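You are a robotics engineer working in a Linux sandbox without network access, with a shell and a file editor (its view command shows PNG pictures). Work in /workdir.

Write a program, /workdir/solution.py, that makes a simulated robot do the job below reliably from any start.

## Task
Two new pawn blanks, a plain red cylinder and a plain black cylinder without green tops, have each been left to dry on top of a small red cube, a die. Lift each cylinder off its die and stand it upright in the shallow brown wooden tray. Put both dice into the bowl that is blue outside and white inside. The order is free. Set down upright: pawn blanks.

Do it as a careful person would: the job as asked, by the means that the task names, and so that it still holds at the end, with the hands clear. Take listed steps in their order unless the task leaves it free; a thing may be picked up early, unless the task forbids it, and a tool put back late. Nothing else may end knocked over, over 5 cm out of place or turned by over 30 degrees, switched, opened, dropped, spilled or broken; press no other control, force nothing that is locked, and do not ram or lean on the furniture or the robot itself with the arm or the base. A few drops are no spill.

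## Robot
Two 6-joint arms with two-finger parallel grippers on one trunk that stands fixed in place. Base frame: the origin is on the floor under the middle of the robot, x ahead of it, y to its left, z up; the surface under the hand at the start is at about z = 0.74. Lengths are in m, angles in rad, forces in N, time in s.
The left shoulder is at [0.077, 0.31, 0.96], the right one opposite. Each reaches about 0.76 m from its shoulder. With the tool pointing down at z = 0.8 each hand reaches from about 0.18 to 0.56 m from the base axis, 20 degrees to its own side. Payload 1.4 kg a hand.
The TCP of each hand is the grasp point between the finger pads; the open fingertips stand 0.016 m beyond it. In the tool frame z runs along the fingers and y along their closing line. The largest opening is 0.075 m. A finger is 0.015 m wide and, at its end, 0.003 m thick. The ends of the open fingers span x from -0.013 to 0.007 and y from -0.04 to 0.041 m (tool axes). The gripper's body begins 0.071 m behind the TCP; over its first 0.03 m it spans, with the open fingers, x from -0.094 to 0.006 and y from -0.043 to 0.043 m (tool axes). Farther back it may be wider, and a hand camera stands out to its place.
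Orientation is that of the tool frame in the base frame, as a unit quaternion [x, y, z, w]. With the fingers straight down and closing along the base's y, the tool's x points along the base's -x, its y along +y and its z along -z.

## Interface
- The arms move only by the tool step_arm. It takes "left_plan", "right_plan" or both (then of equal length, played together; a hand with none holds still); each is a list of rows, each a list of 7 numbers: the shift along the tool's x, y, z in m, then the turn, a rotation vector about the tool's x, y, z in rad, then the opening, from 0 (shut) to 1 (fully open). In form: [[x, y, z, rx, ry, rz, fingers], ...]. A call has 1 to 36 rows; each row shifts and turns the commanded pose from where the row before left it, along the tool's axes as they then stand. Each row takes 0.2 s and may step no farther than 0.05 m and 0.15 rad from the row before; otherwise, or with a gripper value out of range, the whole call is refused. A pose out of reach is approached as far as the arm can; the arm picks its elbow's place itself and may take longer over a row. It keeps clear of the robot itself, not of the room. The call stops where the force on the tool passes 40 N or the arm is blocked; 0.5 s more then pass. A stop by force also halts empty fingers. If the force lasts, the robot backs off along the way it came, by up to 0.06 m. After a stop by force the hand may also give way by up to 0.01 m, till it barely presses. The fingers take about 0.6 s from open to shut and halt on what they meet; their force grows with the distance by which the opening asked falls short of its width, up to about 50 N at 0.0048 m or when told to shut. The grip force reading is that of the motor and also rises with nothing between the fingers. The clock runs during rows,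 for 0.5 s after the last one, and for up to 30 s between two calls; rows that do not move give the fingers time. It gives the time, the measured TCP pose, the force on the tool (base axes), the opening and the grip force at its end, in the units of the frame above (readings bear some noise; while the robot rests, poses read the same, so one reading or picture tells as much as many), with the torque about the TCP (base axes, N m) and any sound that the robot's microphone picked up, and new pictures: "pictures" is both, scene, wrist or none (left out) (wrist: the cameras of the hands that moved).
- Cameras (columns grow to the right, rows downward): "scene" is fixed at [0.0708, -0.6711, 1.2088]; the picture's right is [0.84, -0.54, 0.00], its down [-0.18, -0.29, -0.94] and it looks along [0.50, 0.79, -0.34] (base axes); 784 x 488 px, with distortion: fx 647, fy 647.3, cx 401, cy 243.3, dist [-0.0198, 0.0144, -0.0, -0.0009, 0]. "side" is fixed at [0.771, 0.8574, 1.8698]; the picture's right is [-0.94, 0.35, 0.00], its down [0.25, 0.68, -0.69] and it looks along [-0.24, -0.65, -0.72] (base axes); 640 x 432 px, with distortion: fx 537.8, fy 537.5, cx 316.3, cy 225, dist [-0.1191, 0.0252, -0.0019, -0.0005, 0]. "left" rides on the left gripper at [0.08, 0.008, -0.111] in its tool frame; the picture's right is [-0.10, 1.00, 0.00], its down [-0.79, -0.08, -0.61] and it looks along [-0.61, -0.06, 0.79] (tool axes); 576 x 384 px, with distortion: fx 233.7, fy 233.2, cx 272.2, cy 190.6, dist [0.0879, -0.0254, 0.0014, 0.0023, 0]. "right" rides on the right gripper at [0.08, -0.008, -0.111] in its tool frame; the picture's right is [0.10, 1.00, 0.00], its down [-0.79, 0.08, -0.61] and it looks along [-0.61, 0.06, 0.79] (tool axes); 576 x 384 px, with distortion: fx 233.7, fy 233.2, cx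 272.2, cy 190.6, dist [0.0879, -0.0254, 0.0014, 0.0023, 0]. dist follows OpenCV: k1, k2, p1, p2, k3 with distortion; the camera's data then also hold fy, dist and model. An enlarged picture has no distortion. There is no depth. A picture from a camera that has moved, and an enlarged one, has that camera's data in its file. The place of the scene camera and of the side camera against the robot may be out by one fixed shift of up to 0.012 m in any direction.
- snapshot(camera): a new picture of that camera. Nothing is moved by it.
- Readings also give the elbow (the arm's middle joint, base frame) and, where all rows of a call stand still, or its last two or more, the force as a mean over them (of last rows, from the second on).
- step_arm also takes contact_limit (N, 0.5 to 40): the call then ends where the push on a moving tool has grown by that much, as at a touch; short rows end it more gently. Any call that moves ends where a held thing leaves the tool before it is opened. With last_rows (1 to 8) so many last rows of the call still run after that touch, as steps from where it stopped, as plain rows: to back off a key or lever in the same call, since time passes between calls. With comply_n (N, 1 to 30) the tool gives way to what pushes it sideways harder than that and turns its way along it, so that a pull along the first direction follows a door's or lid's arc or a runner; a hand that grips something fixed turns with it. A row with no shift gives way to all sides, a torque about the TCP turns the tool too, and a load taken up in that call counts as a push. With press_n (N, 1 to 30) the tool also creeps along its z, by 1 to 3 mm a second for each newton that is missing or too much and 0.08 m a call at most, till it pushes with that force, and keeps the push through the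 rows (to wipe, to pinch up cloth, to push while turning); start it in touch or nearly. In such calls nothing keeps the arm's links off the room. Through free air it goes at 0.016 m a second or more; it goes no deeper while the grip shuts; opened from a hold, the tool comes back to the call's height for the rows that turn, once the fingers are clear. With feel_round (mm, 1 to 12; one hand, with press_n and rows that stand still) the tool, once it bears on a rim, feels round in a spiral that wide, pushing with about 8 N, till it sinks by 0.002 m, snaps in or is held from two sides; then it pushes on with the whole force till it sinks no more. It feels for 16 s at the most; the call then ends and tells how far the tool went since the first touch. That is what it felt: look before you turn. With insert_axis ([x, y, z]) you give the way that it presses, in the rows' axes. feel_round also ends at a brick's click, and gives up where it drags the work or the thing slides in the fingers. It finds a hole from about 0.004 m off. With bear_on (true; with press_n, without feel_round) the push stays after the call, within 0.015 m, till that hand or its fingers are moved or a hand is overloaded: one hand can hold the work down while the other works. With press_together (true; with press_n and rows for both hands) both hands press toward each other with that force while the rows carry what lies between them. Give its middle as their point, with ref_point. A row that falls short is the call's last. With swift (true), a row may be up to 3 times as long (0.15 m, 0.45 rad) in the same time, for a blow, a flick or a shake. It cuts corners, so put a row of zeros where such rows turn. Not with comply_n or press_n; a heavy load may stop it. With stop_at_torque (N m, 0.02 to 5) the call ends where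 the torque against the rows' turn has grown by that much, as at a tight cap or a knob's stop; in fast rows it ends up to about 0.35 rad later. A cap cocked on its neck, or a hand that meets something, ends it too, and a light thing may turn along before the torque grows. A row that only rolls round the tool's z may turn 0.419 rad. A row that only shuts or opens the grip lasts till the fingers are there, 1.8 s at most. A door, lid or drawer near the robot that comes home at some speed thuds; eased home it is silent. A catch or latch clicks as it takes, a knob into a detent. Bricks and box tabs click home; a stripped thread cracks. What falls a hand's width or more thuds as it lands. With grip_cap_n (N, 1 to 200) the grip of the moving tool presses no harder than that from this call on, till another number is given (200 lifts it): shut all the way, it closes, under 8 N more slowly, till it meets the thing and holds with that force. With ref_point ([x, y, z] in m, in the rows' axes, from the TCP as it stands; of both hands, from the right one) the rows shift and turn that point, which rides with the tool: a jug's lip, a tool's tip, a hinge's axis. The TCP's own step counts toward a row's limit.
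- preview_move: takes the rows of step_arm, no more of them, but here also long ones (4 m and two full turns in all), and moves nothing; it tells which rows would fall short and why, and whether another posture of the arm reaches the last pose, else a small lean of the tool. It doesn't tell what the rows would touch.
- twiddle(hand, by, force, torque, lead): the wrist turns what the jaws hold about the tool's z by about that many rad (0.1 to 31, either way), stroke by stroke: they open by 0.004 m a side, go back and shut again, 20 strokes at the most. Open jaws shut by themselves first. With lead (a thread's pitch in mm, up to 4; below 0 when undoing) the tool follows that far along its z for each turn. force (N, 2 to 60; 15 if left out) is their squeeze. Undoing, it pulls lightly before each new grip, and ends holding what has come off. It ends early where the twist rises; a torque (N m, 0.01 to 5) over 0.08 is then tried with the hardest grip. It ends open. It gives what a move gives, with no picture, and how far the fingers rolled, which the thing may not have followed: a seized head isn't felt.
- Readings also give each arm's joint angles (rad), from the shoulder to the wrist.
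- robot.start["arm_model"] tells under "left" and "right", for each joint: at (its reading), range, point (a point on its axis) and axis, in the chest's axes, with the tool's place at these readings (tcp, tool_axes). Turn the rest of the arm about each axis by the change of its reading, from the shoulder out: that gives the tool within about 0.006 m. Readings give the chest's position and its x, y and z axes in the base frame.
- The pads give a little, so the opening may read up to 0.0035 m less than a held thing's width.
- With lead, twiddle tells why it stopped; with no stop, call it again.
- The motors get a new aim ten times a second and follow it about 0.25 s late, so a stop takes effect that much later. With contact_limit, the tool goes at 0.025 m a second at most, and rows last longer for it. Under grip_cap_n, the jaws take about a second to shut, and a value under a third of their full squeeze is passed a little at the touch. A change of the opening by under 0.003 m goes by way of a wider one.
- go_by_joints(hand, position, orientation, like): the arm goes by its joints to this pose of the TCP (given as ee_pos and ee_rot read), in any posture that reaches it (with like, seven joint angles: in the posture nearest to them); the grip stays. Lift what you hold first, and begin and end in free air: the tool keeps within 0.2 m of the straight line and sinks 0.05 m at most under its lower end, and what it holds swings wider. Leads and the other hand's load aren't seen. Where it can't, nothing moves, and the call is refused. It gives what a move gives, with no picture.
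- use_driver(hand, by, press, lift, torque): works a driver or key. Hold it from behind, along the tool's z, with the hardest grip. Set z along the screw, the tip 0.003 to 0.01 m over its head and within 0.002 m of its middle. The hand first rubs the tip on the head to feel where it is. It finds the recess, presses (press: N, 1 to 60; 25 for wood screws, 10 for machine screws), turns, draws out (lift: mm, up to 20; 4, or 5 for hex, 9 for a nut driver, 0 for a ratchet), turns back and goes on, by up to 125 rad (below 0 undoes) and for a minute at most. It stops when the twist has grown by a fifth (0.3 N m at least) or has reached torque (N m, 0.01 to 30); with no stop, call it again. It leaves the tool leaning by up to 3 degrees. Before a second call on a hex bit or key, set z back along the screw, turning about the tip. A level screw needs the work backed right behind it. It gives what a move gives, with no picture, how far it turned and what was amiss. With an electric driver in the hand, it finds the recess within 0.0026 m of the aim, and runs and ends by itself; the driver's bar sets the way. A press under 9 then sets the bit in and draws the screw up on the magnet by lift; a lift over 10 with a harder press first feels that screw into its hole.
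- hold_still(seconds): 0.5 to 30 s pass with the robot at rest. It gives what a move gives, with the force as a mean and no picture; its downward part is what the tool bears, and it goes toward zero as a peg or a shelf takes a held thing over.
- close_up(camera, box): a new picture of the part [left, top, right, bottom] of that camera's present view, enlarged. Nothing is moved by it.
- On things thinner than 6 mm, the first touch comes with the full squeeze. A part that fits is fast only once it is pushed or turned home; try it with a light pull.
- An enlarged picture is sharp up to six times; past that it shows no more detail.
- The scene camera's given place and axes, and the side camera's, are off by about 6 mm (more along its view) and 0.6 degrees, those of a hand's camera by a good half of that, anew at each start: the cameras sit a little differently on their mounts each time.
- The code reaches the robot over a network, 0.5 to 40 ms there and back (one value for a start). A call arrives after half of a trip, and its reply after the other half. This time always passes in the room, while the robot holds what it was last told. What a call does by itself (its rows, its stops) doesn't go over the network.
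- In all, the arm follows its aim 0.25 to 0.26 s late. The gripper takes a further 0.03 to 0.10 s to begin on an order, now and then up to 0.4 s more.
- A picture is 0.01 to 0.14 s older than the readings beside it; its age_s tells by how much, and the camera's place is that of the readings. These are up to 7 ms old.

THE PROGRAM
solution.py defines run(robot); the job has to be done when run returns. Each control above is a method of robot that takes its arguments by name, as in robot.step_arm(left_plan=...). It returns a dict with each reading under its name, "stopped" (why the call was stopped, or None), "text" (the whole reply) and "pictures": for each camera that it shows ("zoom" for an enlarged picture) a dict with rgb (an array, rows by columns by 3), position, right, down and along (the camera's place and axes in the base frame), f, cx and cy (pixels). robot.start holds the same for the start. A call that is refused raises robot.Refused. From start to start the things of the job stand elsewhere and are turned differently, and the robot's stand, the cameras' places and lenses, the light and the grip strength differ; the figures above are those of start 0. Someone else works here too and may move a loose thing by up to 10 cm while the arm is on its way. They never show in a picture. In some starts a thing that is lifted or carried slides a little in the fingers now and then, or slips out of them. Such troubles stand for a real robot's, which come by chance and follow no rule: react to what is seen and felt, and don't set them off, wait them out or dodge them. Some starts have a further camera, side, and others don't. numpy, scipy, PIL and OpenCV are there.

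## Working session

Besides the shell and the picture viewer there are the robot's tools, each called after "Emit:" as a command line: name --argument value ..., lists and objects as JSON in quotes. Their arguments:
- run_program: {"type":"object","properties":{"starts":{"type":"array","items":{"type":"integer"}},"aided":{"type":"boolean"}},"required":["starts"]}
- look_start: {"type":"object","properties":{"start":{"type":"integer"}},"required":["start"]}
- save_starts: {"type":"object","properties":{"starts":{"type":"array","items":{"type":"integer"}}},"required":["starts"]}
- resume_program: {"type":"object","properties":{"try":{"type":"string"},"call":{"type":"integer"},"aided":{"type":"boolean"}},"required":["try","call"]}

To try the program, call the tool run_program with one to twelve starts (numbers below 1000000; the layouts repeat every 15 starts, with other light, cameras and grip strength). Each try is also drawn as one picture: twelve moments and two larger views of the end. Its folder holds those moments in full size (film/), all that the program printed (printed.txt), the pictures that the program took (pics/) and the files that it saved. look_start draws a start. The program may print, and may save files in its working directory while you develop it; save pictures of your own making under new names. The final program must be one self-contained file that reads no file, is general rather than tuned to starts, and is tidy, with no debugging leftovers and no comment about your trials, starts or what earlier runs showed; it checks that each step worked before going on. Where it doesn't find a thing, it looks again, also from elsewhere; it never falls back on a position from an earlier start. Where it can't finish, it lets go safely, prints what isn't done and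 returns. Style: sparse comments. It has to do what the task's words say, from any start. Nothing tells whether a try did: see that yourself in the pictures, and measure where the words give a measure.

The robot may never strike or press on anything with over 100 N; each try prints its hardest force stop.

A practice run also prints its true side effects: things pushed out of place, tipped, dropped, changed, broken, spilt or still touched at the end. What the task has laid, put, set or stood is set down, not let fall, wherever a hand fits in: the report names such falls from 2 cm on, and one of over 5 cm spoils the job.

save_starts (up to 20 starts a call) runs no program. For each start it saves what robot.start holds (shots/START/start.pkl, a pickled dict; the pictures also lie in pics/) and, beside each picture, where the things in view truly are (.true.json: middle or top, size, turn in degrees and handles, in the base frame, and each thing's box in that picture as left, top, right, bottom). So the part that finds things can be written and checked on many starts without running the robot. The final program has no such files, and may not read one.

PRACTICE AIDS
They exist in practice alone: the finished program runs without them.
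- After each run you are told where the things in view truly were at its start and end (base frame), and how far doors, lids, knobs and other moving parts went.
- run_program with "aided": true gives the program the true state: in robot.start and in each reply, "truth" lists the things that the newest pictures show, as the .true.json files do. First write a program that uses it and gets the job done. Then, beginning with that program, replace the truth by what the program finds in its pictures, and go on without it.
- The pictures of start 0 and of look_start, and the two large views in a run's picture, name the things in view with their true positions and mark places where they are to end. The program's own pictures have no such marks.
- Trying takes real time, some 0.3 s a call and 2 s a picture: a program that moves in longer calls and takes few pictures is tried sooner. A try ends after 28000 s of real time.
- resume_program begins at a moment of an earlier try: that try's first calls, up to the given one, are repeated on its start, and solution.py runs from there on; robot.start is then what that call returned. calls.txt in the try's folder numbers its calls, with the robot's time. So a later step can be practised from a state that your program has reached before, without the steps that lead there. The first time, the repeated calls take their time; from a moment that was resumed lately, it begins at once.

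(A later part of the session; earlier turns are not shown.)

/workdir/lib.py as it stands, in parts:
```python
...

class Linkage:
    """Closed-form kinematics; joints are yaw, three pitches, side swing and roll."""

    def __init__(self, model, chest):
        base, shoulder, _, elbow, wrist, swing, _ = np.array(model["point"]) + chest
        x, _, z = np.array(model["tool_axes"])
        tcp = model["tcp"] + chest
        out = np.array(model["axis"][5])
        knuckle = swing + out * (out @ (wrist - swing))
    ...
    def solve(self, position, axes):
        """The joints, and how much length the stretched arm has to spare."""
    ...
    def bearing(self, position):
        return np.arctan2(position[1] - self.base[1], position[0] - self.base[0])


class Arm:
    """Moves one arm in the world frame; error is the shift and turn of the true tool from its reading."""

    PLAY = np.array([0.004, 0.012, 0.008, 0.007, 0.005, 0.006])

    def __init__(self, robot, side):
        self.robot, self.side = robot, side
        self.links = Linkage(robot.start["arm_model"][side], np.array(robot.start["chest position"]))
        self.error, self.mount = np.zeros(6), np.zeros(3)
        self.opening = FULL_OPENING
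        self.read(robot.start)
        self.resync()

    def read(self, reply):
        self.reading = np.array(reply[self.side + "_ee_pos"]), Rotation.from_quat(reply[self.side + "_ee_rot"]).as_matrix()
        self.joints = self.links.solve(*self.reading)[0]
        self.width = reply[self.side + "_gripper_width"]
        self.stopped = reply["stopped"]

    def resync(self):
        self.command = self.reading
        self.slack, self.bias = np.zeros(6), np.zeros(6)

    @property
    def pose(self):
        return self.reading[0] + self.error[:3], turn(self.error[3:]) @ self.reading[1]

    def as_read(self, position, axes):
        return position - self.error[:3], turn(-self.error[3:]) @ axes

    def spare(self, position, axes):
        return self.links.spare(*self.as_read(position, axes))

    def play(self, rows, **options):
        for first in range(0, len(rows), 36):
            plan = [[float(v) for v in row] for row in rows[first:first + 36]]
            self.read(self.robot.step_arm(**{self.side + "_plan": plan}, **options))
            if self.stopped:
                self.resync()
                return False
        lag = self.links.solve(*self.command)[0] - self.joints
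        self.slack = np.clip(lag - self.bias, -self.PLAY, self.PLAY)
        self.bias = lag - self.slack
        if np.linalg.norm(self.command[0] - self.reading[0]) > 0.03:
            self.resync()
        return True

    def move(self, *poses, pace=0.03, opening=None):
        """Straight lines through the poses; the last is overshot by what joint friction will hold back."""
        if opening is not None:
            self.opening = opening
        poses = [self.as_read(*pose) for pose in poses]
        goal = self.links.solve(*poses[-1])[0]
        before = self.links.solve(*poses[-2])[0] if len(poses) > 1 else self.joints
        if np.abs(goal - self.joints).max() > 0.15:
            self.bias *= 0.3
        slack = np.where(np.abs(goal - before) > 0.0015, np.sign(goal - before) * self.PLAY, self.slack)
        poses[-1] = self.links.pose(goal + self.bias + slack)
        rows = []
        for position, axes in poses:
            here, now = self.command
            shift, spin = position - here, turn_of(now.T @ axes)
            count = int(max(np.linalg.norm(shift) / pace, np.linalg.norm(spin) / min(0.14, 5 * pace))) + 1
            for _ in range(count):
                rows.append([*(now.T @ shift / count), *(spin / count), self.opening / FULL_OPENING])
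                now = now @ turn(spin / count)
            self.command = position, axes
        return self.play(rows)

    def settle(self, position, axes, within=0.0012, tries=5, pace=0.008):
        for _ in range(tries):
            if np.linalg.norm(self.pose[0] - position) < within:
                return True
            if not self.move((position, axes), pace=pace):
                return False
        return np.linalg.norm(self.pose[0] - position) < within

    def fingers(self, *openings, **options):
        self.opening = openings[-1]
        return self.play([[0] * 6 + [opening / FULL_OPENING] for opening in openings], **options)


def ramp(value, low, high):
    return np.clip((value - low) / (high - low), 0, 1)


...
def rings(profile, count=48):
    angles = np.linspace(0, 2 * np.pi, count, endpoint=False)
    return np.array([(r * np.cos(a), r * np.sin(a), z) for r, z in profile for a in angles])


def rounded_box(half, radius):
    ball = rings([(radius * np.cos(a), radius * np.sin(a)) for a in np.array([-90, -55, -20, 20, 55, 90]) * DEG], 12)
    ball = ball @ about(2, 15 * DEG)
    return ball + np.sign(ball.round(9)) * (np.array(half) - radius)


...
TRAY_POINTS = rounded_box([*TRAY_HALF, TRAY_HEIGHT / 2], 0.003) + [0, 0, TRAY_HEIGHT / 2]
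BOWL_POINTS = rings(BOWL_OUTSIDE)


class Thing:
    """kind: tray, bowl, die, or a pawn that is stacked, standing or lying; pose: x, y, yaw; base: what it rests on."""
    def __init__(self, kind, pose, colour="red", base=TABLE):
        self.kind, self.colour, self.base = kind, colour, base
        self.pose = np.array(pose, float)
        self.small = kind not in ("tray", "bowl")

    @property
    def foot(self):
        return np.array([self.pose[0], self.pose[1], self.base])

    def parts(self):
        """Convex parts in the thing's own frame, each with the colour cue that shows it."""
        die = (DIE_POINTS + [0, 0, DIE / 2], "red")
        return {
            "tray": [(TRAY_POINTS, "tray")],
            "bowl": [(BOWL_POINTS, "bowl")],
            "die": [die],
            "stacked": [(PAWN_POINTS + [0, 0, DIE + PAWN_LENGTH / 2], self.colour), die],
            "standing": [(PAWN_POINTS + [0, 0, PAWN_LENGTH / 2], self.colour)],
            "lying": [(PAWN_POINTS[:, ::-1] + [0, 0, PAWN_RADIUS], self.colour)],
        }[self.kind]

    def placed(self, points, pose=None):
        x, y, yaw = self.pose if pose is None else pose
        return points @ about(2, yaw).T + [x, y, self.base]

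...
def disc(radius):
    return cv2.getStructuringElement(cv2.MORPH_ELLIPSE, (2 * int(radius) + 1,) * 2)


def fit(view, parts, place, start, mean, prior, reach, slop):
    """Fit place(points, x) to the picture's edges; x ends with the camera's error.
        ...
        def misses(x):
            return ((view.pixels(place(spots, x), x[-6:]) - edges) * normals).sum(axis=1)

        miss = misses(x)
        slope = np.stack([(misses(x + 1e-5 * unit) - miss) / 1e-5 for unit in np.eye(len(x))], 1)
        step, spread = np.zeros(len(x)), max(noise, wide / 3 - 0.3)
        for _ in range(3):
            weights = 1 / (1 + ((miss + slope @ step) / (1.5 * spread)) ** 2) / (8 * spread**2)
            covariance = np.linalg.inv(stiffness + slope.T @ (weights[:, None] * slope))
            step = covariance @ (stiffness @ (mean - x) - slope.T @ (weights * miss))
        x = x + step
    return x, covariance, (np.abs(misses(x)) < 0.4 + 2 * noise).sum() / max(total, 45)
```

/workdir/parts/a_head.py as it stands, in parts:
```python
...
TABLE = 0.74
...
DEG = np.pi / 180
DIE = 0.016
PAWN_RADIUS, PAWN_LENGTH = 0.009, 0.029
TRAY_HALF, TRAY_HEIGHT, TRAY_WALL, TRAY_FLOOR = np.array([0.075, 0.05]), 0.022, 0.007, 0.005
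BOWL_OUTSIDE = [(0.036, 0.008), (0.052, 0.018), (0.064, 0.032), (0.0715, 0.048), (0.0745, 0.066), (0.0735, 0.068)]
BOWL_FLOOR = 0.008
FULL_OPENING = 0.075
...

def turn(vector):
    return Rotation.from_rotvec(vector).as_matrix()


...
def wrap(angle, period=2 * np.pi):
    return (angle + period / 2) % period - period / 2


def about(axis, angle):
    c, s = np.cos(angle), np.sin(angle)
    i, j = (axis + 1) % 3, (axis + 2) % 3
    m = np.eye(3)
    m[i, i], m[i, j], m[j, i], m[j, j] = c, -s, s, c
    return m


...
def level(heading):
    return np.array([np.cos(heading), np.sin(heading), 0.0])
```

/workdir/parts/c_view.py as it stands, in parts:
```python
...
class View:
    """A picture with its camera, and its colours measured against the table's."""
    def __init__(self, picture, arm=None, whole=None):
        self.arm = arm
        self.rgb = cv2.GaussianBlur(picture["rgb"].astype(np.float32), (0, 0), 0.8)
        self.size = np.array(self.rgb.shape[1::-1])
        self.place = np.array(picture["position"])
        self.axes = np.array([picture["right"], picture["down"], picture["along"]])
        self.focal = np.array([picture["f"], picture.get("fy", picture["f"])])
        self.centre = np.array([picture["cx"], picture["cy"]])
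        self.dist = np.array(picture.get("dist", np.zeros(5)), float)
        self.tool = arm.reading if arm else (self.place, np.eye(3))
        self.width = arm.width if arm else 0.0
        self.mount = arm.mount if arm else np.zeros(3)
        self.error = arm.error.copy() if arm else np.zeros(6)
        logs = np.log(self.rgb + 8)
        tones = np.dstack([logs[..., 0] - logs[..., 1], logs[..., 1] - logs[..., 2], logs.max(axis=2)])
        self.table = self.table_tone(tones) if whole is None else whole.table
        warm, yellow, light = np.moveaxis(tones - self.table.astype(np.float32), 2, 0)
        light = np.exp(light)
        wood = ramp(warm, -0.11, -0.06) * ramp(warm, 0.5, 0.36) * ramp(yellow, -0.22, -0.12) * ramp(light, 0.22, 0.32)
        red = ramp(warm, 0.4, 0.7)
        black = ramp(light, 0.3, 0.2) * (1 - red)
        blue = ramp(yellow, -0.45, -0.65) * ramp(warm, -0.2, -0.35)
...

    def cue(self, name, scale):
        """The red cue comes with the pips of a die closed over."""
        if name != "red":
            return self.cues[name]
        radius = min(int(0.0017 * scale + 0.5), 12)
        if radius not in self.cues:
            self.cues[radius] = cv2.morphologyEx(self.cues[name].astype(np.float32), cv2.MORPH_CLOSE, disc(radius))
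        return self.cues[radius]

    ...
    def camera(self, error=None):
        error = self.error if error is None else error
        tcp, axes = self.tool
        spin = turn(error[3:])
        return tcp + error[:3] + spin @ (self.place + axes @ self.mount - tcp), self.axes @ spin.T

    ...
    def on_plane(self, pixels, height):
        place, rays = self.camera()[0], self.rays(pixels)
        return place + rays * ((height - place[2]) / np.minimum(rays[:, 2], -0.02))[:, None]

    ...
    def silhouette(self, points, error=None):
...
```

View /workdir/v/a.png

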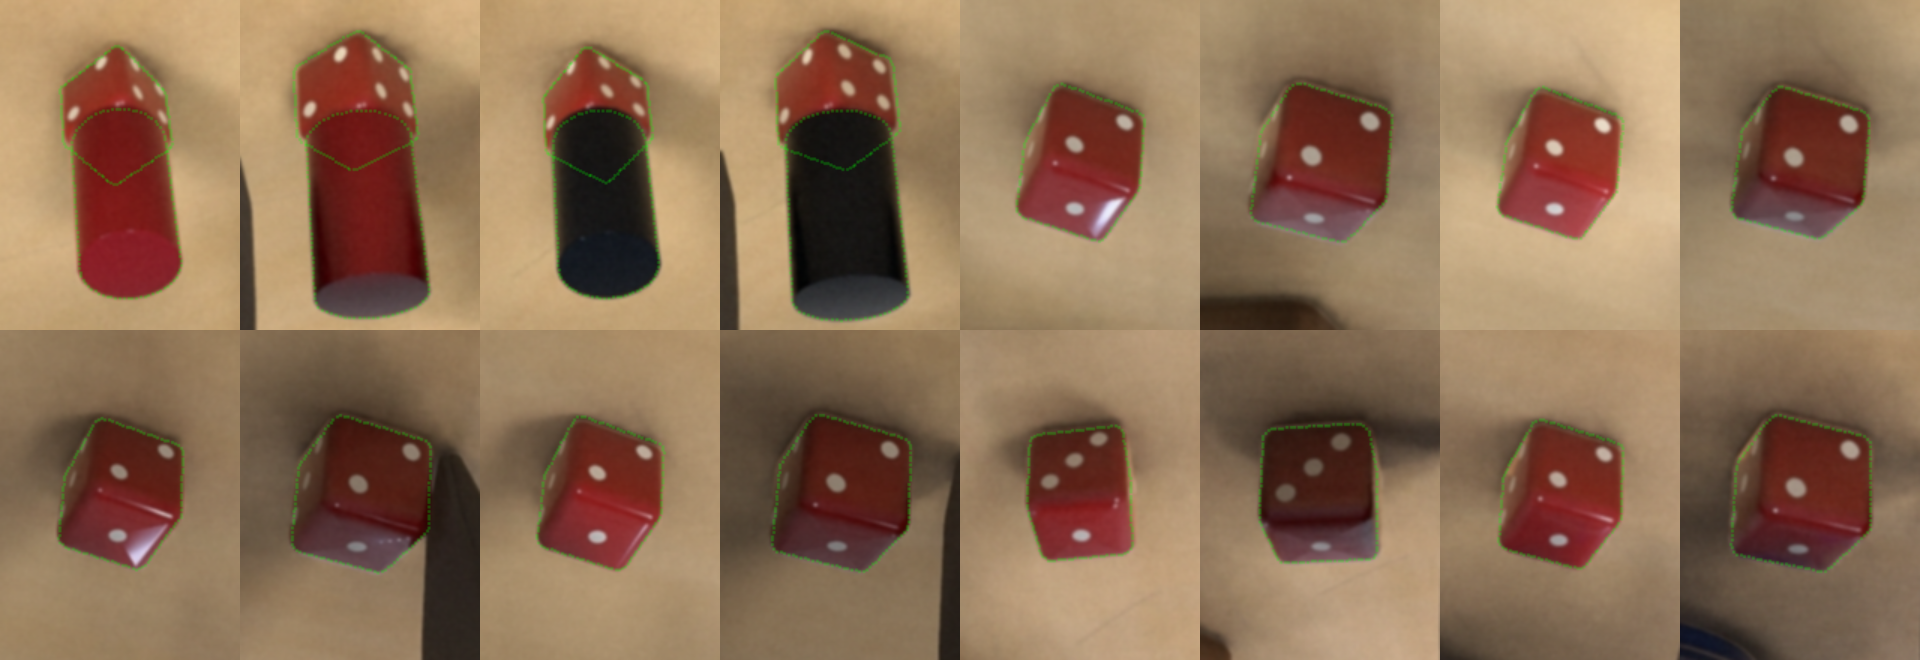

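```bash
cd /workdir && python3 - <<'E'
s=open('parts/a_head.py').read()
s=s.replace("PAWN_RADIUS, PAWN_LENGTH = 0.009, 0.029","PAWN_RADIUS, PAWN_LENGTH = 0.009, 0.0293")
s=s.replace("def turn(vector):",'''class Setback(Exception):
    """A step did not work out; look again and plan anew."""


def turn(vector):''',1)
open('parts/a_head.py','w').write(s)

s=open('parts/b_arm.py').read()
s=s.replace('''    PLAY = np.array([0.004, 0.012, 0.008, 0.007, 0.005, 0.006])
''','''    PLAY = np.array([0.004, 0.012, 0.008, 0.007, 0.005, 0.006])
    DOUBT = np.array([0.009, 0.009, 0.007, 3 * DEG, 3 * DEG, 3 * DEG])
''')
s=s.replace('''        self.read(robot.start)
        self.resync()
''','''        self.covariance = np.diag(self.DOUBT**2)
        self.sign = 1 if side == "left" else -1
        self.calibrated = False
        self.read(robot.start)
        self.resync()
        self.last_look = self.joints
        place, axes = camera_of(robot.start["pictures"][side])
        self.camera = (place - self.reading[0]) @ self.reading[1], axes @ self.reading[1]
''')
s=s.replace('''    def resync(self):''','''    def read_picture(self, picture):
        """Take the tool's pose from the hand camera's, and doubt the known error by how far the arm has moved."""
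        place, axes = camera_of(picture)
        axes = Rotation.from_matrix(axes.T @ self.camera[1]).as_matrix()
        self.reading = place - axes @ self.camera[0], axes
        self.joints = self.links.solve(*self.reading)[0]
        moved = min(np.linalg.norm(self.joints - self.last_look), 0.8)
        if moved > 0.003:
            added = np.r_[[0.0008 + 0.012 * moved] * 2, 0.0005 + 0.007 * moved, [(0.2 + 1.5 * moved) * DEG] * 3]
            self.covariance = self.covariance + np.diag(added**2)
            shrink = np.minimum(1, 1.3 * self.DOUBT / np.sqrt(np.diag(self.covariance)))
            self.covariance *= np.outer(shrink, shrink)
        self.last_look = self.joints

    def resync(self):''')
s=s.replace('''class Linkage:''','''def camera_of(picture):
    return np.array(picture["position"]), np.array([picture["right"], picture["down"], picture["along"]])


class Linkage:''')
a=s.index("    def play(");b=s.index("    def move(")
s=s[:a]+'''    def within_reach(self, position, axes):
        back = level(self.links.bearing(position))
        for pull in np.arange(0, 0.2, 0.004):
            if self.links.solve(*self.as_read(position - pull * back, axes))[1] > 0.006:
                break
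        return position - pull * back, axes

    def play(self, rows, **options):
        for first in range(0, len(rows), 36):
            plan = [[float(v) for v in row] for row in rows[first:first + 36]]
            self.read(self.robot.step_arm(**{self.side + "_plan": plan}, **options))
            if self.stopped or np.linalg.norm(self.command[0] - self.reading[0]) > 0.035 and first + 36 >= len(rows):
                self.resync()
                raise Setback(f"the {self.side} arm stopped short: {self.stopped}")
        lag = self.links.solve(*self.command)[0] - self.joints
        self.slack = np.clip(lag - self.bias, -self.PLAY, self.PLAY)
        self.bias = np.clip(lag - self.slack, -0.03, 0.03)

'''+s[b:]
a=s.index("        return self.play(rows)")
s=s[:a]+'''        self.play(rows)

    def settle(self, position, axes, within=0.0013, tries=4):
        for _ in range(tries):
            if np.linalg.norm(self.pose[0] - position) < within:
                break
            self.move((position, axes), pace=0.008)

    def relax(self):
        """Stay here, but stop pressing on whatever the hand touches."""
        self.bias, self.slack = np.zeros(6), np.zeros(6)
        self.move(self.pose, pace=0.008)

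    def fingers(self, *openings):
        self.opening = openings[-1]
        self.play([[0] * 6 + [opening / FULL_OPENING] for opening in openings])

'''
open('parts/b_arm.py','w').write(s)

s=open('parts/c_view.py').read()
s=s.replace('''        self.place = np.array(picture["position"])
        self.axes = np.array([picture["right"], picture["down"], picture["along"]])
''','''        self.place, self.axes = camera_of(picture)
''')
s=s.replace('''        self.error = arm.error.copy() if arm else np.zeros(6)
''','''        self.error = arm.error if arm else np.zeros(6)
        self.covariance = arm.covariance if arm else np.diag(np.array([0.008] * 3 + [0.6 * DEG] * 3) ** 2)
''')
s=s.replace('''    def cue(self, name, scale):''','''    def learn(self, error, covariance):
        self.error, self.covariance = error, covariance
        if self.arm:
            self.arm.error, self.arm.covariance = error, covariance

    def cue(self, name, scale):''')
open('parts/c_view.py','w').write(s)

s=open('parts/d_fit.py').read()
s=s.replace("    return x, covariance, (np.abs(misses(x)) < 0.4 + 2 * noise).sum() / max(total, 45)","    return x, covariance, np.exp(-0.5 * (misses(x) / (0.3 + 1.5 * noise)) ** 2).sum() / max(total, 45)")
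s=s.replace('''    def parts(self):''','''    @property
    def pawn(self):
        return self.small and self.kind != "die"

    def __str__(self):
        return f"{self.colour} pawn blank" if self.pawn else self.kind

    def gap(self, point):
        return np.linalg.norm(self.pose[:2] - point[:2])

    def local(self, points):
        return (points - self.foot) @ about(2, self.pose[2])

    def holds(self, point):
        """Whether this tray or bowl has the point within its walls."""
        if self.kind == "bowl":
            return self.gap(point) < 0.05
        return bool((np.abs(self.local(point)[:2]) < TRAY_HALF - TRAY_WALL).all())

    def distance(self, points):
        """From each point to the thing's surface."""
        local = self.local(points)
        radius, height = np.hypot(local[:, 0], local[:, 1]), local[:, 2]
        if self.kind == "bowl":
            return np.hypot(radius[:, None] - BOWL_WALL[:, 0], height[:, None] - BOWL_WALL[:, 1]).min(axis=1) - 0.002
        if self.kind == "tray":
            out = np.abs(local[:, :2]) - TRAY_HALF + TRAY_WALL / 2
            aside = np.abs(np.linalg.norm(np.maximum(out, 0), axis=1) + np.minimum(out.max(axis=1), 0)) - TRAY_WALL / 2
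            over = height - TRAY_HEIGHT
        elif self.kind == "lying":
            aside, over = np.abs(local[:, 0]) - PAWN_LENGTH / 2, np.hypot(local[:, 1], height - PAWN_RADIUS) - PAWN_RADIUS
        else:
            aside = radius - (PAWN_RADIUS if self.kind == "standing" else 0.0105)
            over = height - {"die": DIE, "standing": PAWN_LENGTH, "stacked": DIE + PAWN_LENGTH}[self.kind]
        return np.hypot(np.maximum(aside, 0), np.maximum(over, 0)) + np.minimum(np.maximum(aside, over), 0)

    def parts(self):''')
s=s.replace('''BOWL_POINTS = rings(BOWL_OUTSIDE)
''','''BOWL_POINTS = rings(BOWL_OUTSIDE)
BOWL_WALL = subdivide(np.array(BOWL_OUTSIDE[:-1]) + [-0.002, 0.001], 6)
''')
s=s.replace('''def rounded_box(''','''def subdivide(line, count):
    steps = np.arange((len(line) - 1) * count + 1) / count
    return np.stack([np.interp(steps, np.arange(len(line)), column) for column in np.transpose(line)], 1)


def rounded_box(''')
s=s.replace('''        self.small = kind not in ("tray", "bowl")
''','''        self.small = kind not in ("tray", "bowl")
        self.quality = 0.0
        self.sighting = None
''')
open('parts/d_fit.py','w').write(s)
E
cat > parts/e_world.py <<'E'

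def blobs(view, mask, height, smallest, largest):
    """Patches of the mask that lie in the work area and have a fitting size in square metres."""
    count, labels, stats, middles = cv2.connectedComponentsWithStats(mask.astype(np.uint8))
    for label in np.nonzero(stats[1:, 4] >= 8)[0] + 1:
        spot = view.on_plane(middles[label], height)[0]
        if 0.15 < spot[0] < 0.88 and abs(spot[1]) < 0.5 and smallest < stats[label, 4] / view.scale(spot) ** 2 < largest:
            yield labels == label, middles[label], spot


def centroid(mask):
    moments = cv2.moments(mask.astype(np.uint8))
    return np.array([moments["m10"], moments["m01"]]) / max(moments["m00"], 1)


def grown(mask, radius):
    return cv2.dilate(mask.astype(np.uint8), disc(radius)) > 0


def share(mask, region):
    return (mask & region).sum() / max(region.sum(), 1)


class World:
    """Where the tray, the bowl, the pawn blanks and the loose dice were last seen."""

    def __init__(self):
        self.tray = self.bowl = None
        self.pieces = []

    @property
    def things(self):
        return [thing for thing in (self.tray, self.bowl, *self.pieces) if thing]

    def floor(self, point):
        if self.tray and self.tray.holds(point):
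            return TABLE + TRAY_FLOOR
        if self.bowl and self.bowl.holds(point):
            return TABLE + BOWL_FLOOR + 0.6 * max(self.bowl.gap(point) - 0.025, 0)
        return TABLE

    def in_place(self, piece):
        if piece.pawn:
            return piece.kind == "standing" and self.tray.holds(piece.foot)
        return self.bowl.holds(piece.foot)

    def match(self, view, thing, reach, known=None):
        """Fit the thing from its present pose; known is where it was seen before, if it has stayed there."""
        anchored = known is not None and known.gap(thing.foot) < 0.025
        mean = np.r_[known.pose[:2] if anchored else thing.pose[:2], thing.pose[2], view.error]
        prior = np.zeros((9, 9))
        prior[:3, :3] = np.diag([0.005 if anchored else 0.05] * 2 + [0.6]) ** 2
        prior[3:, 3:] = view.covariance
        x, covariance, met = fit(view, thing.parts(), lambda points, x: thing.placed(points, x[:3]),
                                 np.r_[thing.pose, view.error], mean, prior, reach, 0.00015 if thing.small else 0.0007)
        strain = (x - mean)[3:] @ np.linalg.solve(view.covariance, (x - mean)[3:])
        thing.pose, thing.sighting = x[:3], (x[3:], covariance[3:, 3:])
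        thing.quality = met * np.exp(-max(strain - 6, 0) / 40)
        return thing

    def find_container(self, view, kind):
        known = getattr(self, kind)
        height = TABLE + (0.013 if kind == "tray" else 0.055)
        mask = (view.cues[kind] > 0.6) & ~view.hand
        mask = cv2.morphologyEx(mask.astype(np.uint8), cv2.MORPH_OPEN, disc(1))
        guesses = [known.pose] if known else []
        for blob, middle, spot in blobs(view, mask, height, 0.0015, 0.035):
            if kind == "bowl" and share(view.masks["blue"], blob) < 0.01:
                continue
            rim = np.argwhere(blob & grown(~blob, 1))[:, ::-1]
            (x, y), sides, angle = cv2.minAreaRect(view.on_plane(rim, height)[:, :2].astype(np.float32))
            yaw = angle * DEG + (sides[0] < sides[1]) * np.pi / 2
            guesses += [(x, y, yaw + extra * DEG) for extra in ((0, 35, -35, 90) if kind == "tray" else (0,))]
        fits = []
        for pose in guesses:
            thing = Thing(kind, pose)
            self.match(view, thing, min(0.03 * view.scale(thing.foot), 50), known)
            body = view.silhouette(thing.points(), thing.sighting[0]) & ~view.hand
            ring = grown(body, 6) & ~grown(body, 2) & ~view.hand
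            thing.quality *= min(1, 1.25 * share(mask > 0, body)) * min(1, 1.3 * share(mask == 0, ring))
            if kind == "bowl" and share(view.masks["blue"], body) < 0.01:
                thing.quality = 0
            fits.append(thing)
        best = max(fits, key=lambda thing: thing.quality, default=None)
        if best is None or best.quality < 0.55:
            return None
        view.learn(*best.sighting)
        if known:
            for piece in self.pieces:
                if known.holds(piece.foot):
                    change = wrap(best.pose[2] - known.pose[2], np.pi) if kind == "tray" else 0.0
                    piece.pose = np.r_[best.pose[:2] + (about(2, change) @ (piece.foot - known.foot))[:2], piece.pose[2] + change]
        setattr(self, kind, best)
        return best

    def guesses(self, view, colour, blob, middle):
        """Each way a piece could make this patch of colour."""
        options = [(kind, colour) for kind in ("stacked", "standing", "lying")]
        for kind, shade in options + ([("die", "red"), ("stacked", "black")] if colour == "red" else []):
            for yaw in {"standing": (0,), "lying": range(0, 180, 20)}.get(kind, (0, 30, 60)):
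                thing = Thing(kind, [0, 0, yaw * DEG], shade)
                points = np.vstack([points for points, cue in thing.parts() if cue == colour])
                height = (points[:, 2].min() + points[:, 2].max()) / 2
                for _ in range(2):
                    thing.pose[:2] = view.on_plane(middle, thing.base + height)[0, :2]
                    thing.base = self.floor(thing.foot)
                shown = view.silhouette(thing.placed(points)) & ~view.hand
                overlap = (shown & blob).sum() / (shown | blob).sum()
                if overlap > 0.35:
                    yield overlap, thing

    def find_pieces(self, view, around=None):
        found = []
        for colour in ("red", "black"):
            mask = view.masks[colour] & ~view.hand
            for blob, middle, spot in blobs(view, mask, TABLE + 0.018, 0.00005, 0.0014):
                scale = view.scale(spot)
                if around is not None and np.linalg.norm(spot[:2] - around[0][:2]) > around[1]:
                    continue
                blob = cv2.morphologyEx(blob.astype(np.uint8), cv2.MORPH_CLOSE, disc(min(0.002 * scale, 12))) > 0
                tried = []
                for _, thing in sorted(self.guesses(view, colour, blob, centroid(blob)), key=lambda guess: -guess[0]):
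                    if tried.count((thing.kind, thing.colour)) < (2 if thing.kind == "lying" else 3):
                        tried.append((thing.kind, thing.colour))
                        found.append(self.judge(view, thing, scale))
        chosen = []
        for thing in sorted(found, key=lambda thing: -thing.quality):
            body = view.silhouette(thing.points(), thing.sighting[0])
            if thing.quality > 0.42 and all(share(taken, body) < 0.4 and share(body, taken) < 0.4 for _, taken in chosen):
                chosen.append((thing, body))
        return [thing for thing, _ in chosen]

    def judge(self, view, thing, scale):
        """Fit a guess, and rate it by its edges, its colours and the plain ground around it."""
        known = self.same_as(thing)
        self.match(view, thing, max(0.0035 * scale, 3), known if known and known.kind == thing.kind else None)
        body = np.zeros_like(view.hand)
        for points, colour in thing.parts():
            part = view.silhouette(thing.placed(points), thing.sighting[0]) & ~body
            body |= part
            thing.quality *= min(1, 1.8 * share(view.masks[colour], part & ~view.hand)) * (1 - share(
                view.masks["black" if colour == "red" else "red"], part & ~view.hand)) ** 0.5
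        ring = grown(body, min(0.003 * scale + 2, 15)) & ~grown(body, 0.0004 * scale + 1) & ~view.hand
        plain = view.masks["wood"] | (view.masks["white"] & bool(self.bowl and self.bowl.holds(thing.foot)))
        thing.quality *= (1 - share(view.masks["red"] | view.masks["black"], ring)) ** 2 * min(1, 0.25 + share(plain, ring))
        thing.quality *= 1.0 if known and known.kind == thing.kind else 0.96
        return thing

    def same_as(self, thing):
        """The known piece that a sighting most likely shows."""
        like = [piece for piece in self.pieces if (piece.pawn, piece.colour) == (thing.pawn, thing.colour)]
        return min(like, key=lambda piece: piece.gap(thing.foot), default=None)

    def note(self, view, sightings):
        """Enter the sightings; returns the known pieces that they confirm or add."""
        seen = []
        for thing in sightings:
            known = self.same_as(thing)
            room = self.dice() < 2
            if known is None or not thing.pawn and room and (known in seen or known.gap(thing.foot) > 0.04):
                if thing.pawn or room:
                    self.pieces.append(thing)
                    seen.append(thing)
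            elif known not in seen and known.gap(thing.foot) < 0.14:
                vars(known).update(vars(thing))
                seen.append(known)
        return seen

    def dice(self):
        return sum(piece.kind in ("die", "stacked") for piece in self.pieces)

    def scan(self, view):
        containers = [self.find_container(view, kind) for kind in ("bowl", "tray")]
        return [thing for thing in containers if thing] + self.note(view, self.find_pieces(view))

E
cat parts/a_head.py parts/b_arm.py parts/c_view.py parts/d_fit.py parts/e_world.py > lib.py
cat > an9.py <<'E'
import pickle,numpy as np,cv2,sys,time,json
from lib import *
from an5 import mount
from types import SimpleNamespace as NS
np.set_printoptions(precision=0,suppress=True,linewidth=200,floatmode='fixed',sign=' ')
def desc(t,T):
    nm={'tray':'piece tray','bowl':'bowl','die':'dice'}.get(t.kind,'pawn blank')
    c=[np.array(x.get('centre',x.get('top')))[:2] for x in T if x['name']==nm]
    e=min(np.linalg.norm(p-t.pose[:2]) for p in c)*1e3 if c else -1
    return f"{t.kind[:5]}{'-'+t.colour[0] if t.pawn else ''} {t.quality:.2f}/{e:.0f}"
if __name__=='__main__':
 for s in range(0,40,2):
    d=pickle.load(open(f'shots/{s}/start.pkl','rb'))
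    T=[t for c in d['pictures'] for t in json.load(open(f'shots/{s}/pics/000_{c}.true.json'))['things']]
    o=f'{s:2d}'
    for cam in('scene','right'):
        A=Arm(NS(start=d),cam) if cam=='right' else None;t0=time.time()
        v=View(d['pictures'][cam],A);W=World()
        got=[W.find_container(v,k) for k in('bowl','tray')]+W.find_pieces(v)
        o+=f' || {time.time()-t0:.1f}s '+', '.join(desc(t,T) if t else '-' for t in got)
    print(o)
E
python3 an9.py
```

```text
 0 || 0.4s bowl 0.61/40, tray 0.72/23, stand-b 0.76/39, stand-r 0.63/46 || 0.2s bowl 0.80/30, -, lying-r 0.72/19, stand-b 0.72/11
 2 || 0.5s bowl 0.83/21, tray 0.88/16, stand-b 0.90/21, stand-r 0.84/25 || 0.3s bowl 0.78/13, tray 0.98/2, lying-r 0.79/9, stand-b 0.77/12
 4 || 0.3s bowl 0.88/10, tray 0.69/7, stand-b 0.89/27, stand-r 0.80/24 || 0.1s bowl 0.75/14, -, stand-b 0.91/12
 6 || 0.3s bowl 0.79/22, tray 0.56/9, stand-b 0.88/38, stand-r 0.75/43 || 0.2s -, -, stand-b 0.90/27, lying-r 0.61/20
 8 || 0.4s bowl 0.89/4, tray 0.74/12, stand-b 0.88/4, stand-r 0.61/4 || 0.3s bowl 0.84/10, -, stand-b 0.85/4, lying-r 0.67/13
10 || 0.3s bowl 0.84/5, -, stand-b 0.80/13, lying-r 0.78/11 || 0.3s bowl 0.86/18, tray 0.60/60, stand-b 0.80/22, lying-r 0.74/30
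12 || 0.4s -, tray 0.94/7, stand-b 0.81/24, stand-r 0.63/22 || 0.2s -, -, stand-b 0.88/46, stand-r 0.74/38
14 || 0.3s bowl 0.74/55, - || 0.3s bowl 0.87/11, -, lying-r 0.74/13, stand-b 0.70/15
16 || 0.6s bowl 0.89/13, tray 0.80/6, stand-r 0.82/24, stand-b 0.75/21 || 0.2s bowl 0.92/7, -, lying-r 0.77/19, stand-b 0.62/11
18 || 0.6s -, tray 0.94/20, stand-b 0.91/42, stand-r 0.75/37 || 0.3s bowl 0.80/31, -, stand-b 0.93/25, lying-r 0.73/38
20 || 0.6s bowl 0.94/19, tray 0.84/15, stand-b 0.93/30, stand-r 0.84/25, lying-b 0.69/193 || 0.3s bowl 0.74/13, -, stand-b 0.92/6, lying-r 0.74/22
22 || 0.5s bowl 0.87/12, tray 0.73/18, stand-r 0.83/27, stand-b 0.71/22 || 0.2s bowl 0.75/10, tray 0.94/16, lying-r 0.76/20
24 || 0.5s bowl 0.71/30, -, stand-b 0.93/62, stand-r 0.81/70 || 0.3s -, -, stand-b 0.83/11, stand-r 0.73/10
26 || 0.7s bowl 0.87/14, tray 0.78/13, stand-b 0.88/24, stand-r 0.81/28 || 0.3s -, -, lying-r 0.77/14
28 || 0.4s bowl 0.85/21, tray 0.74/18, stand-b 0.83/27, stand-r 0.78/34 || 0.2s -, -, stand-b 0.77/51, lying-r 0.56/35
30 || 0.4s bowl 0.74/38, tray 0.76/27, stand-r 0.60/59, stand-b 0.57/47 || 0.3s bowl 0.84/25, -, stand-b 0.87/8, lying-r 0.70/18
32 || 0.3s -, tray 0.87/9, stand-b 0.89/24, stand-r 0.69/13 || 0.3s bowl 0.74/15, -, lying-r 0.76/13, stand-b 0.68/11
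34 || 0.6s bowl 0.90/13, tray 0.90/13, stand-b 0.93/15, stand-r 0.87/11, lying-b 0.74/220 || 0.2s bowl 0.72/23, -, stand-b 0.87/6
36 || 0.3s bowl 0.77/12, tray 0.62/16, stand-b 0.80/22, stand-r 0.75/28 || 0.3s -, -, stand-b 0.83/30, lying-r 0.64/28
38 || 0.5s -, tray 0.91/9, stand-b 0.87/31, stand-r 0.78/27, lying-b 0.62/456 || 0.3s bowl 0.83/9, -, stand-b 0.80/11, stand-r 0.75/8
```

```bash
cd /workdir && ls -la . parts && cat parts/a_head.py parts/b_arm.py
```

```text
.:
total 136
drwxr-xr-x  8 agent agent  4096 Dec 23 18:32 .
drwxr-xr-x 22 root  root   4096 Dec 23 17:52 ..
-rw-r--r--  1 agent agent   887 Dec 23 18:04 an1.py
-rw-r--r--  1 agent agent   760 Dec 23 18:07 an2.py
-rw-r--r--  1 agent agent  1567 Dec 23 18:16 an3.py
-rw-r--r--  1 agent agent   778 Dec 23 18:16 an4.py
-rw-r--r--  1 agent agent  1629 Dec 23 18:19 an5.py
-rw-r--r--  1 agent agent   920 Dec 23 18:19 an6.py
-rw-r--r--  1 agent agent  2934 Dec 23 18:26 an7.py
-rw-r--r--  1 agent agent  3645 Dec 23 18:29 an8.py
-rw-r--r--  1 agent agent  1096 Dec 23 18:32 an9.py
-rw-r--r--  1 agent agent  1061 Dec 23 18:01 camerr.py
-rw-r--r--  1 agent agent  1503 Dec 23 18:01 kin.py
-rw-r--r--  1 agent agent 34905 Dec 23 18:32 lib.py
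-rw-r--r--  1 agent agent   556 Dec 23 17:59 mont.py
drwxr-xr-x  2 agent agent  4096 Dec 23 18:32 parts
drwxr-xr-x  2 agent agent  4096 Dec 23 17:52 pics
drwxr-xr-x  7 agent agent  4096 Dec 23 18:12 runs
drwxr-xr-x 42 agent agent  4096 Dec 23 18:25 shots
-rw-r--r--  1 agent agent   561 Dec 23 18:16 showlog.py
-rw-r--r--  1 agent agent 11928 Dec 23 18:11 solution.py
drwxr-xr-x  3 agent agent  4096 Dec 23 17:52 start0
-rw-r--r--  1 agent agent   638 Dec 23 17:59 summ.py
drwxr-xr-x  2 agent agent  4096 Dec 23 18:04 v

parts:
total 60
drwxr-xr-x 2 agent agent 4096 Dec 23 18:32 .
drwxr-xr-x 8 agent agent 4096 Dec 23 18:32 ..
-rw-r--r-- 1 agent agent 1629 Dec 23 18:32 a_head.py
-rw-r--r-- 1 agent agent 7732 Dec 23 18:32 b_arm.py
-rw-r--r-- 1 agent agent 8126 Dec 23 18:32 c_view.py
-rw-r--r-- 1 agent agent 8244 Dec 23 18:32 d_fit.py
-rw-r--r-- 1 agent agent 9174 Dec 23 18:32 e_world.py
-rw-r--r-- 1 agent agent 5038 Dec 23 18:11 x_aided1.py
"""Stand two pawn blanks in the tray and put the dice they stood on into the bowl."""
import cv2
import numpy as np
from scipy.spatial.transform import Rotation

TABLE = 0.74
UP = np.array([0.0, 0.0, 1.0])
DEG = np.pi / 180

DIE = 0.016
PAWN_RADIUS, PAWN_LENGTH = 0.009, 0.0293
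TRAY_HALF, TRAY_HEIGHT, TRAY_WALL, TRAY_FLOOR = np.array([0.075, 0.05]), 0.022, 0.007, 0.005
BOWL_OUTSIDE = [(0.036, 0.008), (0.052, 0.018), (0.064, 0.032), (0.0715, 0.048), (0.0745, 0.066), (0.0735, 0.068)]
BOWL_FLOOR = 0.008

FULL_OPENING = 0.075
# Sections of a finger along the tool's z: z, front x, back x, thickness.
FINGER = [(0.017, -0.006, 0.005, 0.003), (0.0, -0.022, 0.007, 0.007), (-0.025, -0.048, 0.009, 0.014),
          (-0.04, -0.066, 0.01, 0.02), (-0.05, -0.094, 0.011, 0.023), (-0.065, -0.094, 0.011, 0.023)]
FINGERTIP = np.array([0.0058, 0.0019, 0.0152])


class Setback(Exception):
    """A step did not work out; look again and plan anew."""


def turn(vector):
    return Rotation.from_rotvec(vector).as_matrix()


def turn_of(matrix):
    return Rotation.from_matrix(matrix).as_rotvec()


def wrap(angle, period=2 * np.pi):
    return (angle + period / 2) % period - period / 2


def about(axis, angle):
    c, s = np.cos(angle), np.sin(angle)
    i, j = (axis + 1) % 3, (axis + 2) % 3
    m = np.eye(3)
    m[i, i], m[i, j], m[j, i], m[j, j] = c, -s, s, c
    return m


def tool_axes(heading, tilt):
    """Fingers closing level, and leaning by tilt from straight down toward heading."""
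    return about(2, heading) @ about(1, np.pi - tilt)


def level(heading):
    return np.array([np.cos(heading), np.sin(heading), 0.0])


def camera_of(picture):
    return np.array(picture["position"]), np.array([picture["right"], picture["down"], picture["along"]])


class Linkage:
    """Closed-form kinematics; joints are yaw, three pitches, side swing and roll."""

    def __init__(self, model, chest):
        base, shoulder, _, elbow, wrist, swing, _ = np.array(model["point"]) + chest
        x, _, z = np.array(model["tool_axes"])
        tcp = model["tcp"] + chest
        out = np.array(model["axis"][5])
        knuckle = swing + out * (out @ (wrist - swing))
        self.base = np.array([base[0], base[1], shoulder[2]])
        self.inset = np.linalg.norm(shoulder - self.base)
        self.upper = np.linalg.norm(elbow - shoulder)
        self.fore = np.linalg.norm(wrist - elbow)
        self.neck = np.linalg.norm(knuckle - wrist)
        self.hand = np.array([x @ (tcp - knuckle), 0.0, z @ (tcp - knuckle)])

    def pose(self, q):
        pitch = np.cumsum(q[1:4])
        links = np.array([self.upper, self.fore, self.neck])
        plane = about(2, q[0])
        axes = plane @ about(1, pitch[2]) @ about(0, q[4]) @ about(2, q[5])
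        knuckle = plane @ [self.inset + links @ np.sin(pitch), 0.0, links @ np.cos(pitch)]
        return self.base + knuckle + axes @ self.hand, axes

    def solve(self, position, axes):
        """The joints, and how much length the stretched arm has to spare."""
        knuckle = position - axes @ self.hand - self.base
        yaw = np.arctan2(knuckle[1], knuckle[0])
        m = about(2, -yaw) @ axes
        pitch = np.arctan2(m[0, 2], m[2, 2]) % (2 * np.pi)
        out = np.hypot(*knuckle[:2]) - self.inset - self.neck * np.sin(pitch)
        up = knuckle[2] - self.neck * np.cos(pitch)
        span = np.hypot(out, up)
        bend = np.arccos(np.clip((span**2 - self.upper**2 - self.fore**2) / (2 * self.upper * self.fore), -1, 1))
        lift = np.arctan2(out, up) - np.arctan2(self.fore * np.sin(bend), self.upper + self.fore * np.cos(bend))
        q = np.array([yaw, lift, bend, pitch - lift - bend, -np.arcsin(m[1, 2]), np.arctan2(m[1, 0], m[1, 1])])
        return q, self.upper + self.fore - span

    def spare(self, position, axes):
        q, spare = self.solve(position, axes)
        allowed = abs(q[0]) < 1.5 and q[1] > -0.9 and q[2] < 2.5 and -1.2 < q[3] < 1.7
        return spare if allowed and abs(q[4]) < 1.3 and abs(q[5]) < 1.95 else -1.0

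    def bearing(self, position):
        return np.arctan2(position[1] - self.base[1], position[0] - self.base[0])


class Arm:
    """Moves one arm in the world frame; error is the shift and turn of the true tool from its reading."""

    PLAY = np.array([0.004, 0.012, 0.008, 0.007, 0.005, 0.006])
    DOUBT = np.array([0.009, 0.009, 0.007, 3 * DEG, 3 * DEG, 3 * DEG])

    def __init__(self, robot, side):
        self.robot, self.side = robot, side
        self.links = Linkage(robot.start["arm_model"][side], np.array(robot.start["chest position"]))
        self.error, self.mount = np.zeros(6), np.zeros(3)
        self.opening = FULL_OPENING
        self.covariance = np.diag(self.DOUBT**2)
        self.sign = 1 if side == "left" else -1
        self.calibrated = False
        self.read(robot.start)
        self.resync()
        self.last_look = self.joints
        place, axes = camera_of(robot.start["pictures"][side])
        self.camera = (place - self.reading[0]) @ self.reading[1], axes @ self.reading[1]

    def read(self, reply):
        self.reading = np.array(reply[self.side + "_ee_pos"]), Rotation.from_quat(reply[self.side + "_ee_rot"]).as_matrix()
        self.joints = self.links.solve(*self.reading)[0]
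        self.width = reply[self.side + "_gripper_width"]
        self.stopped = reply["stopped"]

    def read_picture(self, picture):
        """Take the tool's pose from the hand camera's, and doubt the known error by how far the arm has moved."""
        place, axes = camera_of(picture)
        axes = Rotation.from_matrix(axes.T @ self.camera[1]).as_matrix()
        self.reading = place - axes @ self.camera[0], axes
        self.joints = self.links.solve(*self.reading)[0]
        moved = min(np.linalg.norm(self.joints - self.last_look), 0.8)
        if moved > 0.003:
            added = np.r_[[0.0008 + 0.012 * moved] * 2, 0.0005 + 0.007 * moved, [(0.2 + 1.5 * moved) * DEG] * 3]
            self.covariance = self.covariance + np.diag(added**2)
            shrink = np.minimum(1, 1.3 * self.DOUBT / np.sqrt(np.diag(self.covariance)))
            self.covariance *= np.outer(shrink, shrink)
        self.last_look = self.joints

    def resync(self):
        self.command = self.reading
        self.slack, self.bias = np.zeros(6), np.zeros(6)

    @property
    def pose(self):
        return self.reading[0] + self.error[:3], turn(self.error[3:]) @ self.reading[1]

    def as_read(self, position, axes):
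        return position - self.error[:3], turn(-self.error[3:]) @ axes

    def spare(self, position, axes):
        return self.links.spare(*self.as_read(position, axes))

    def within_reach(self, position, axes):
        back = level(self.links.bearing(position))
        for pull in np.arange(0, 0.2, 0.004):
            if self.links.solve(*self.as_read(position - pull * back, axes))[1] > 0.006:
                break
        return position - pull * back, axes

    def play(self, rows, **options):
        for first in range(0, len(rows), 36):
            plan = [[float(v) for v in row] for row in rows[first:first + 36]]
            self.read(self.robot.step_arm(**{self.side + "_plan": plan}, **options))
            if self.stopped or np.linalg.norm(self.command[0] - self.reading[0]) > 0.035 and first + 36 >= len(rows):
                self.resync()
                raise Setback(f"the {self.side} arm stopped short: {self.stopped}")
        lag = self.links.solve(*self.command)[0] - self.joints
        self.slack = np.clip(lag - self.bias, -self.PLAY, self.PLAY)
        self.bias = np.clip(lag - self.slack, -0.03, 0.03)

    def move(self, *poses, pace=0.03, opening=None):
        """Straight lines through the poses; the last is overshot by what joint friction will hold back."""
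        if opening is not None:
            self.opening = opening
        poses = [self.as_read(*pose) for pose in poses]
        goal = self.links.solve(*poses[-1])[0]
        before = self.links.solve(*poses[-2])[0] if len(poses) > 1 else self.joints
        if np.abs(goal - self.joints).max() > 0.15:
            self.bias *= 0.3
        slack = np.where(np.abs(goal - before) > 0.0015, np.sign(goal - before) * self.PLAY, self.slack)
        poses[-1] = self.links.pose(goal + self.bias + slack)
        rows = []
        for position, axes in poses:
            here, now = self.command
            shift, spin = position - here, turn_of(now.T @ axes)
            count = int(max(np.linalg.norm(shift) / pace, np.linalg.norm(spin) / min(0.14, 5 * pace))) + 1
            for _ in range(count):
                rows.append([*(now.T @ shift / count), *(spin / count), self.opening / FULL_OPENING])
                now = now @ turn(spin / count)
            self.command = position, axes
        self.play(rows)

    def settle(self, position, axes, within=0.0013, tries=4):
        for _ in range(tries):
            if np.linalg.norm(self.pose[0] - position) < within:
                break
            self.move((position, axes), pace=0.008)

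    def relax(self):
        """Stay here, but stop pressing on whatever the hand touches."""
        self.bias, self.slack = np.zeros(6), np.zeros(6)
        self.move(self.pose, pace=0.008)

    def fingers(self, *openings):
        self.opening = openings[-1]
        self.play([[0] * 6 + [opening / FULL_OPENING] for opening in openings])
```

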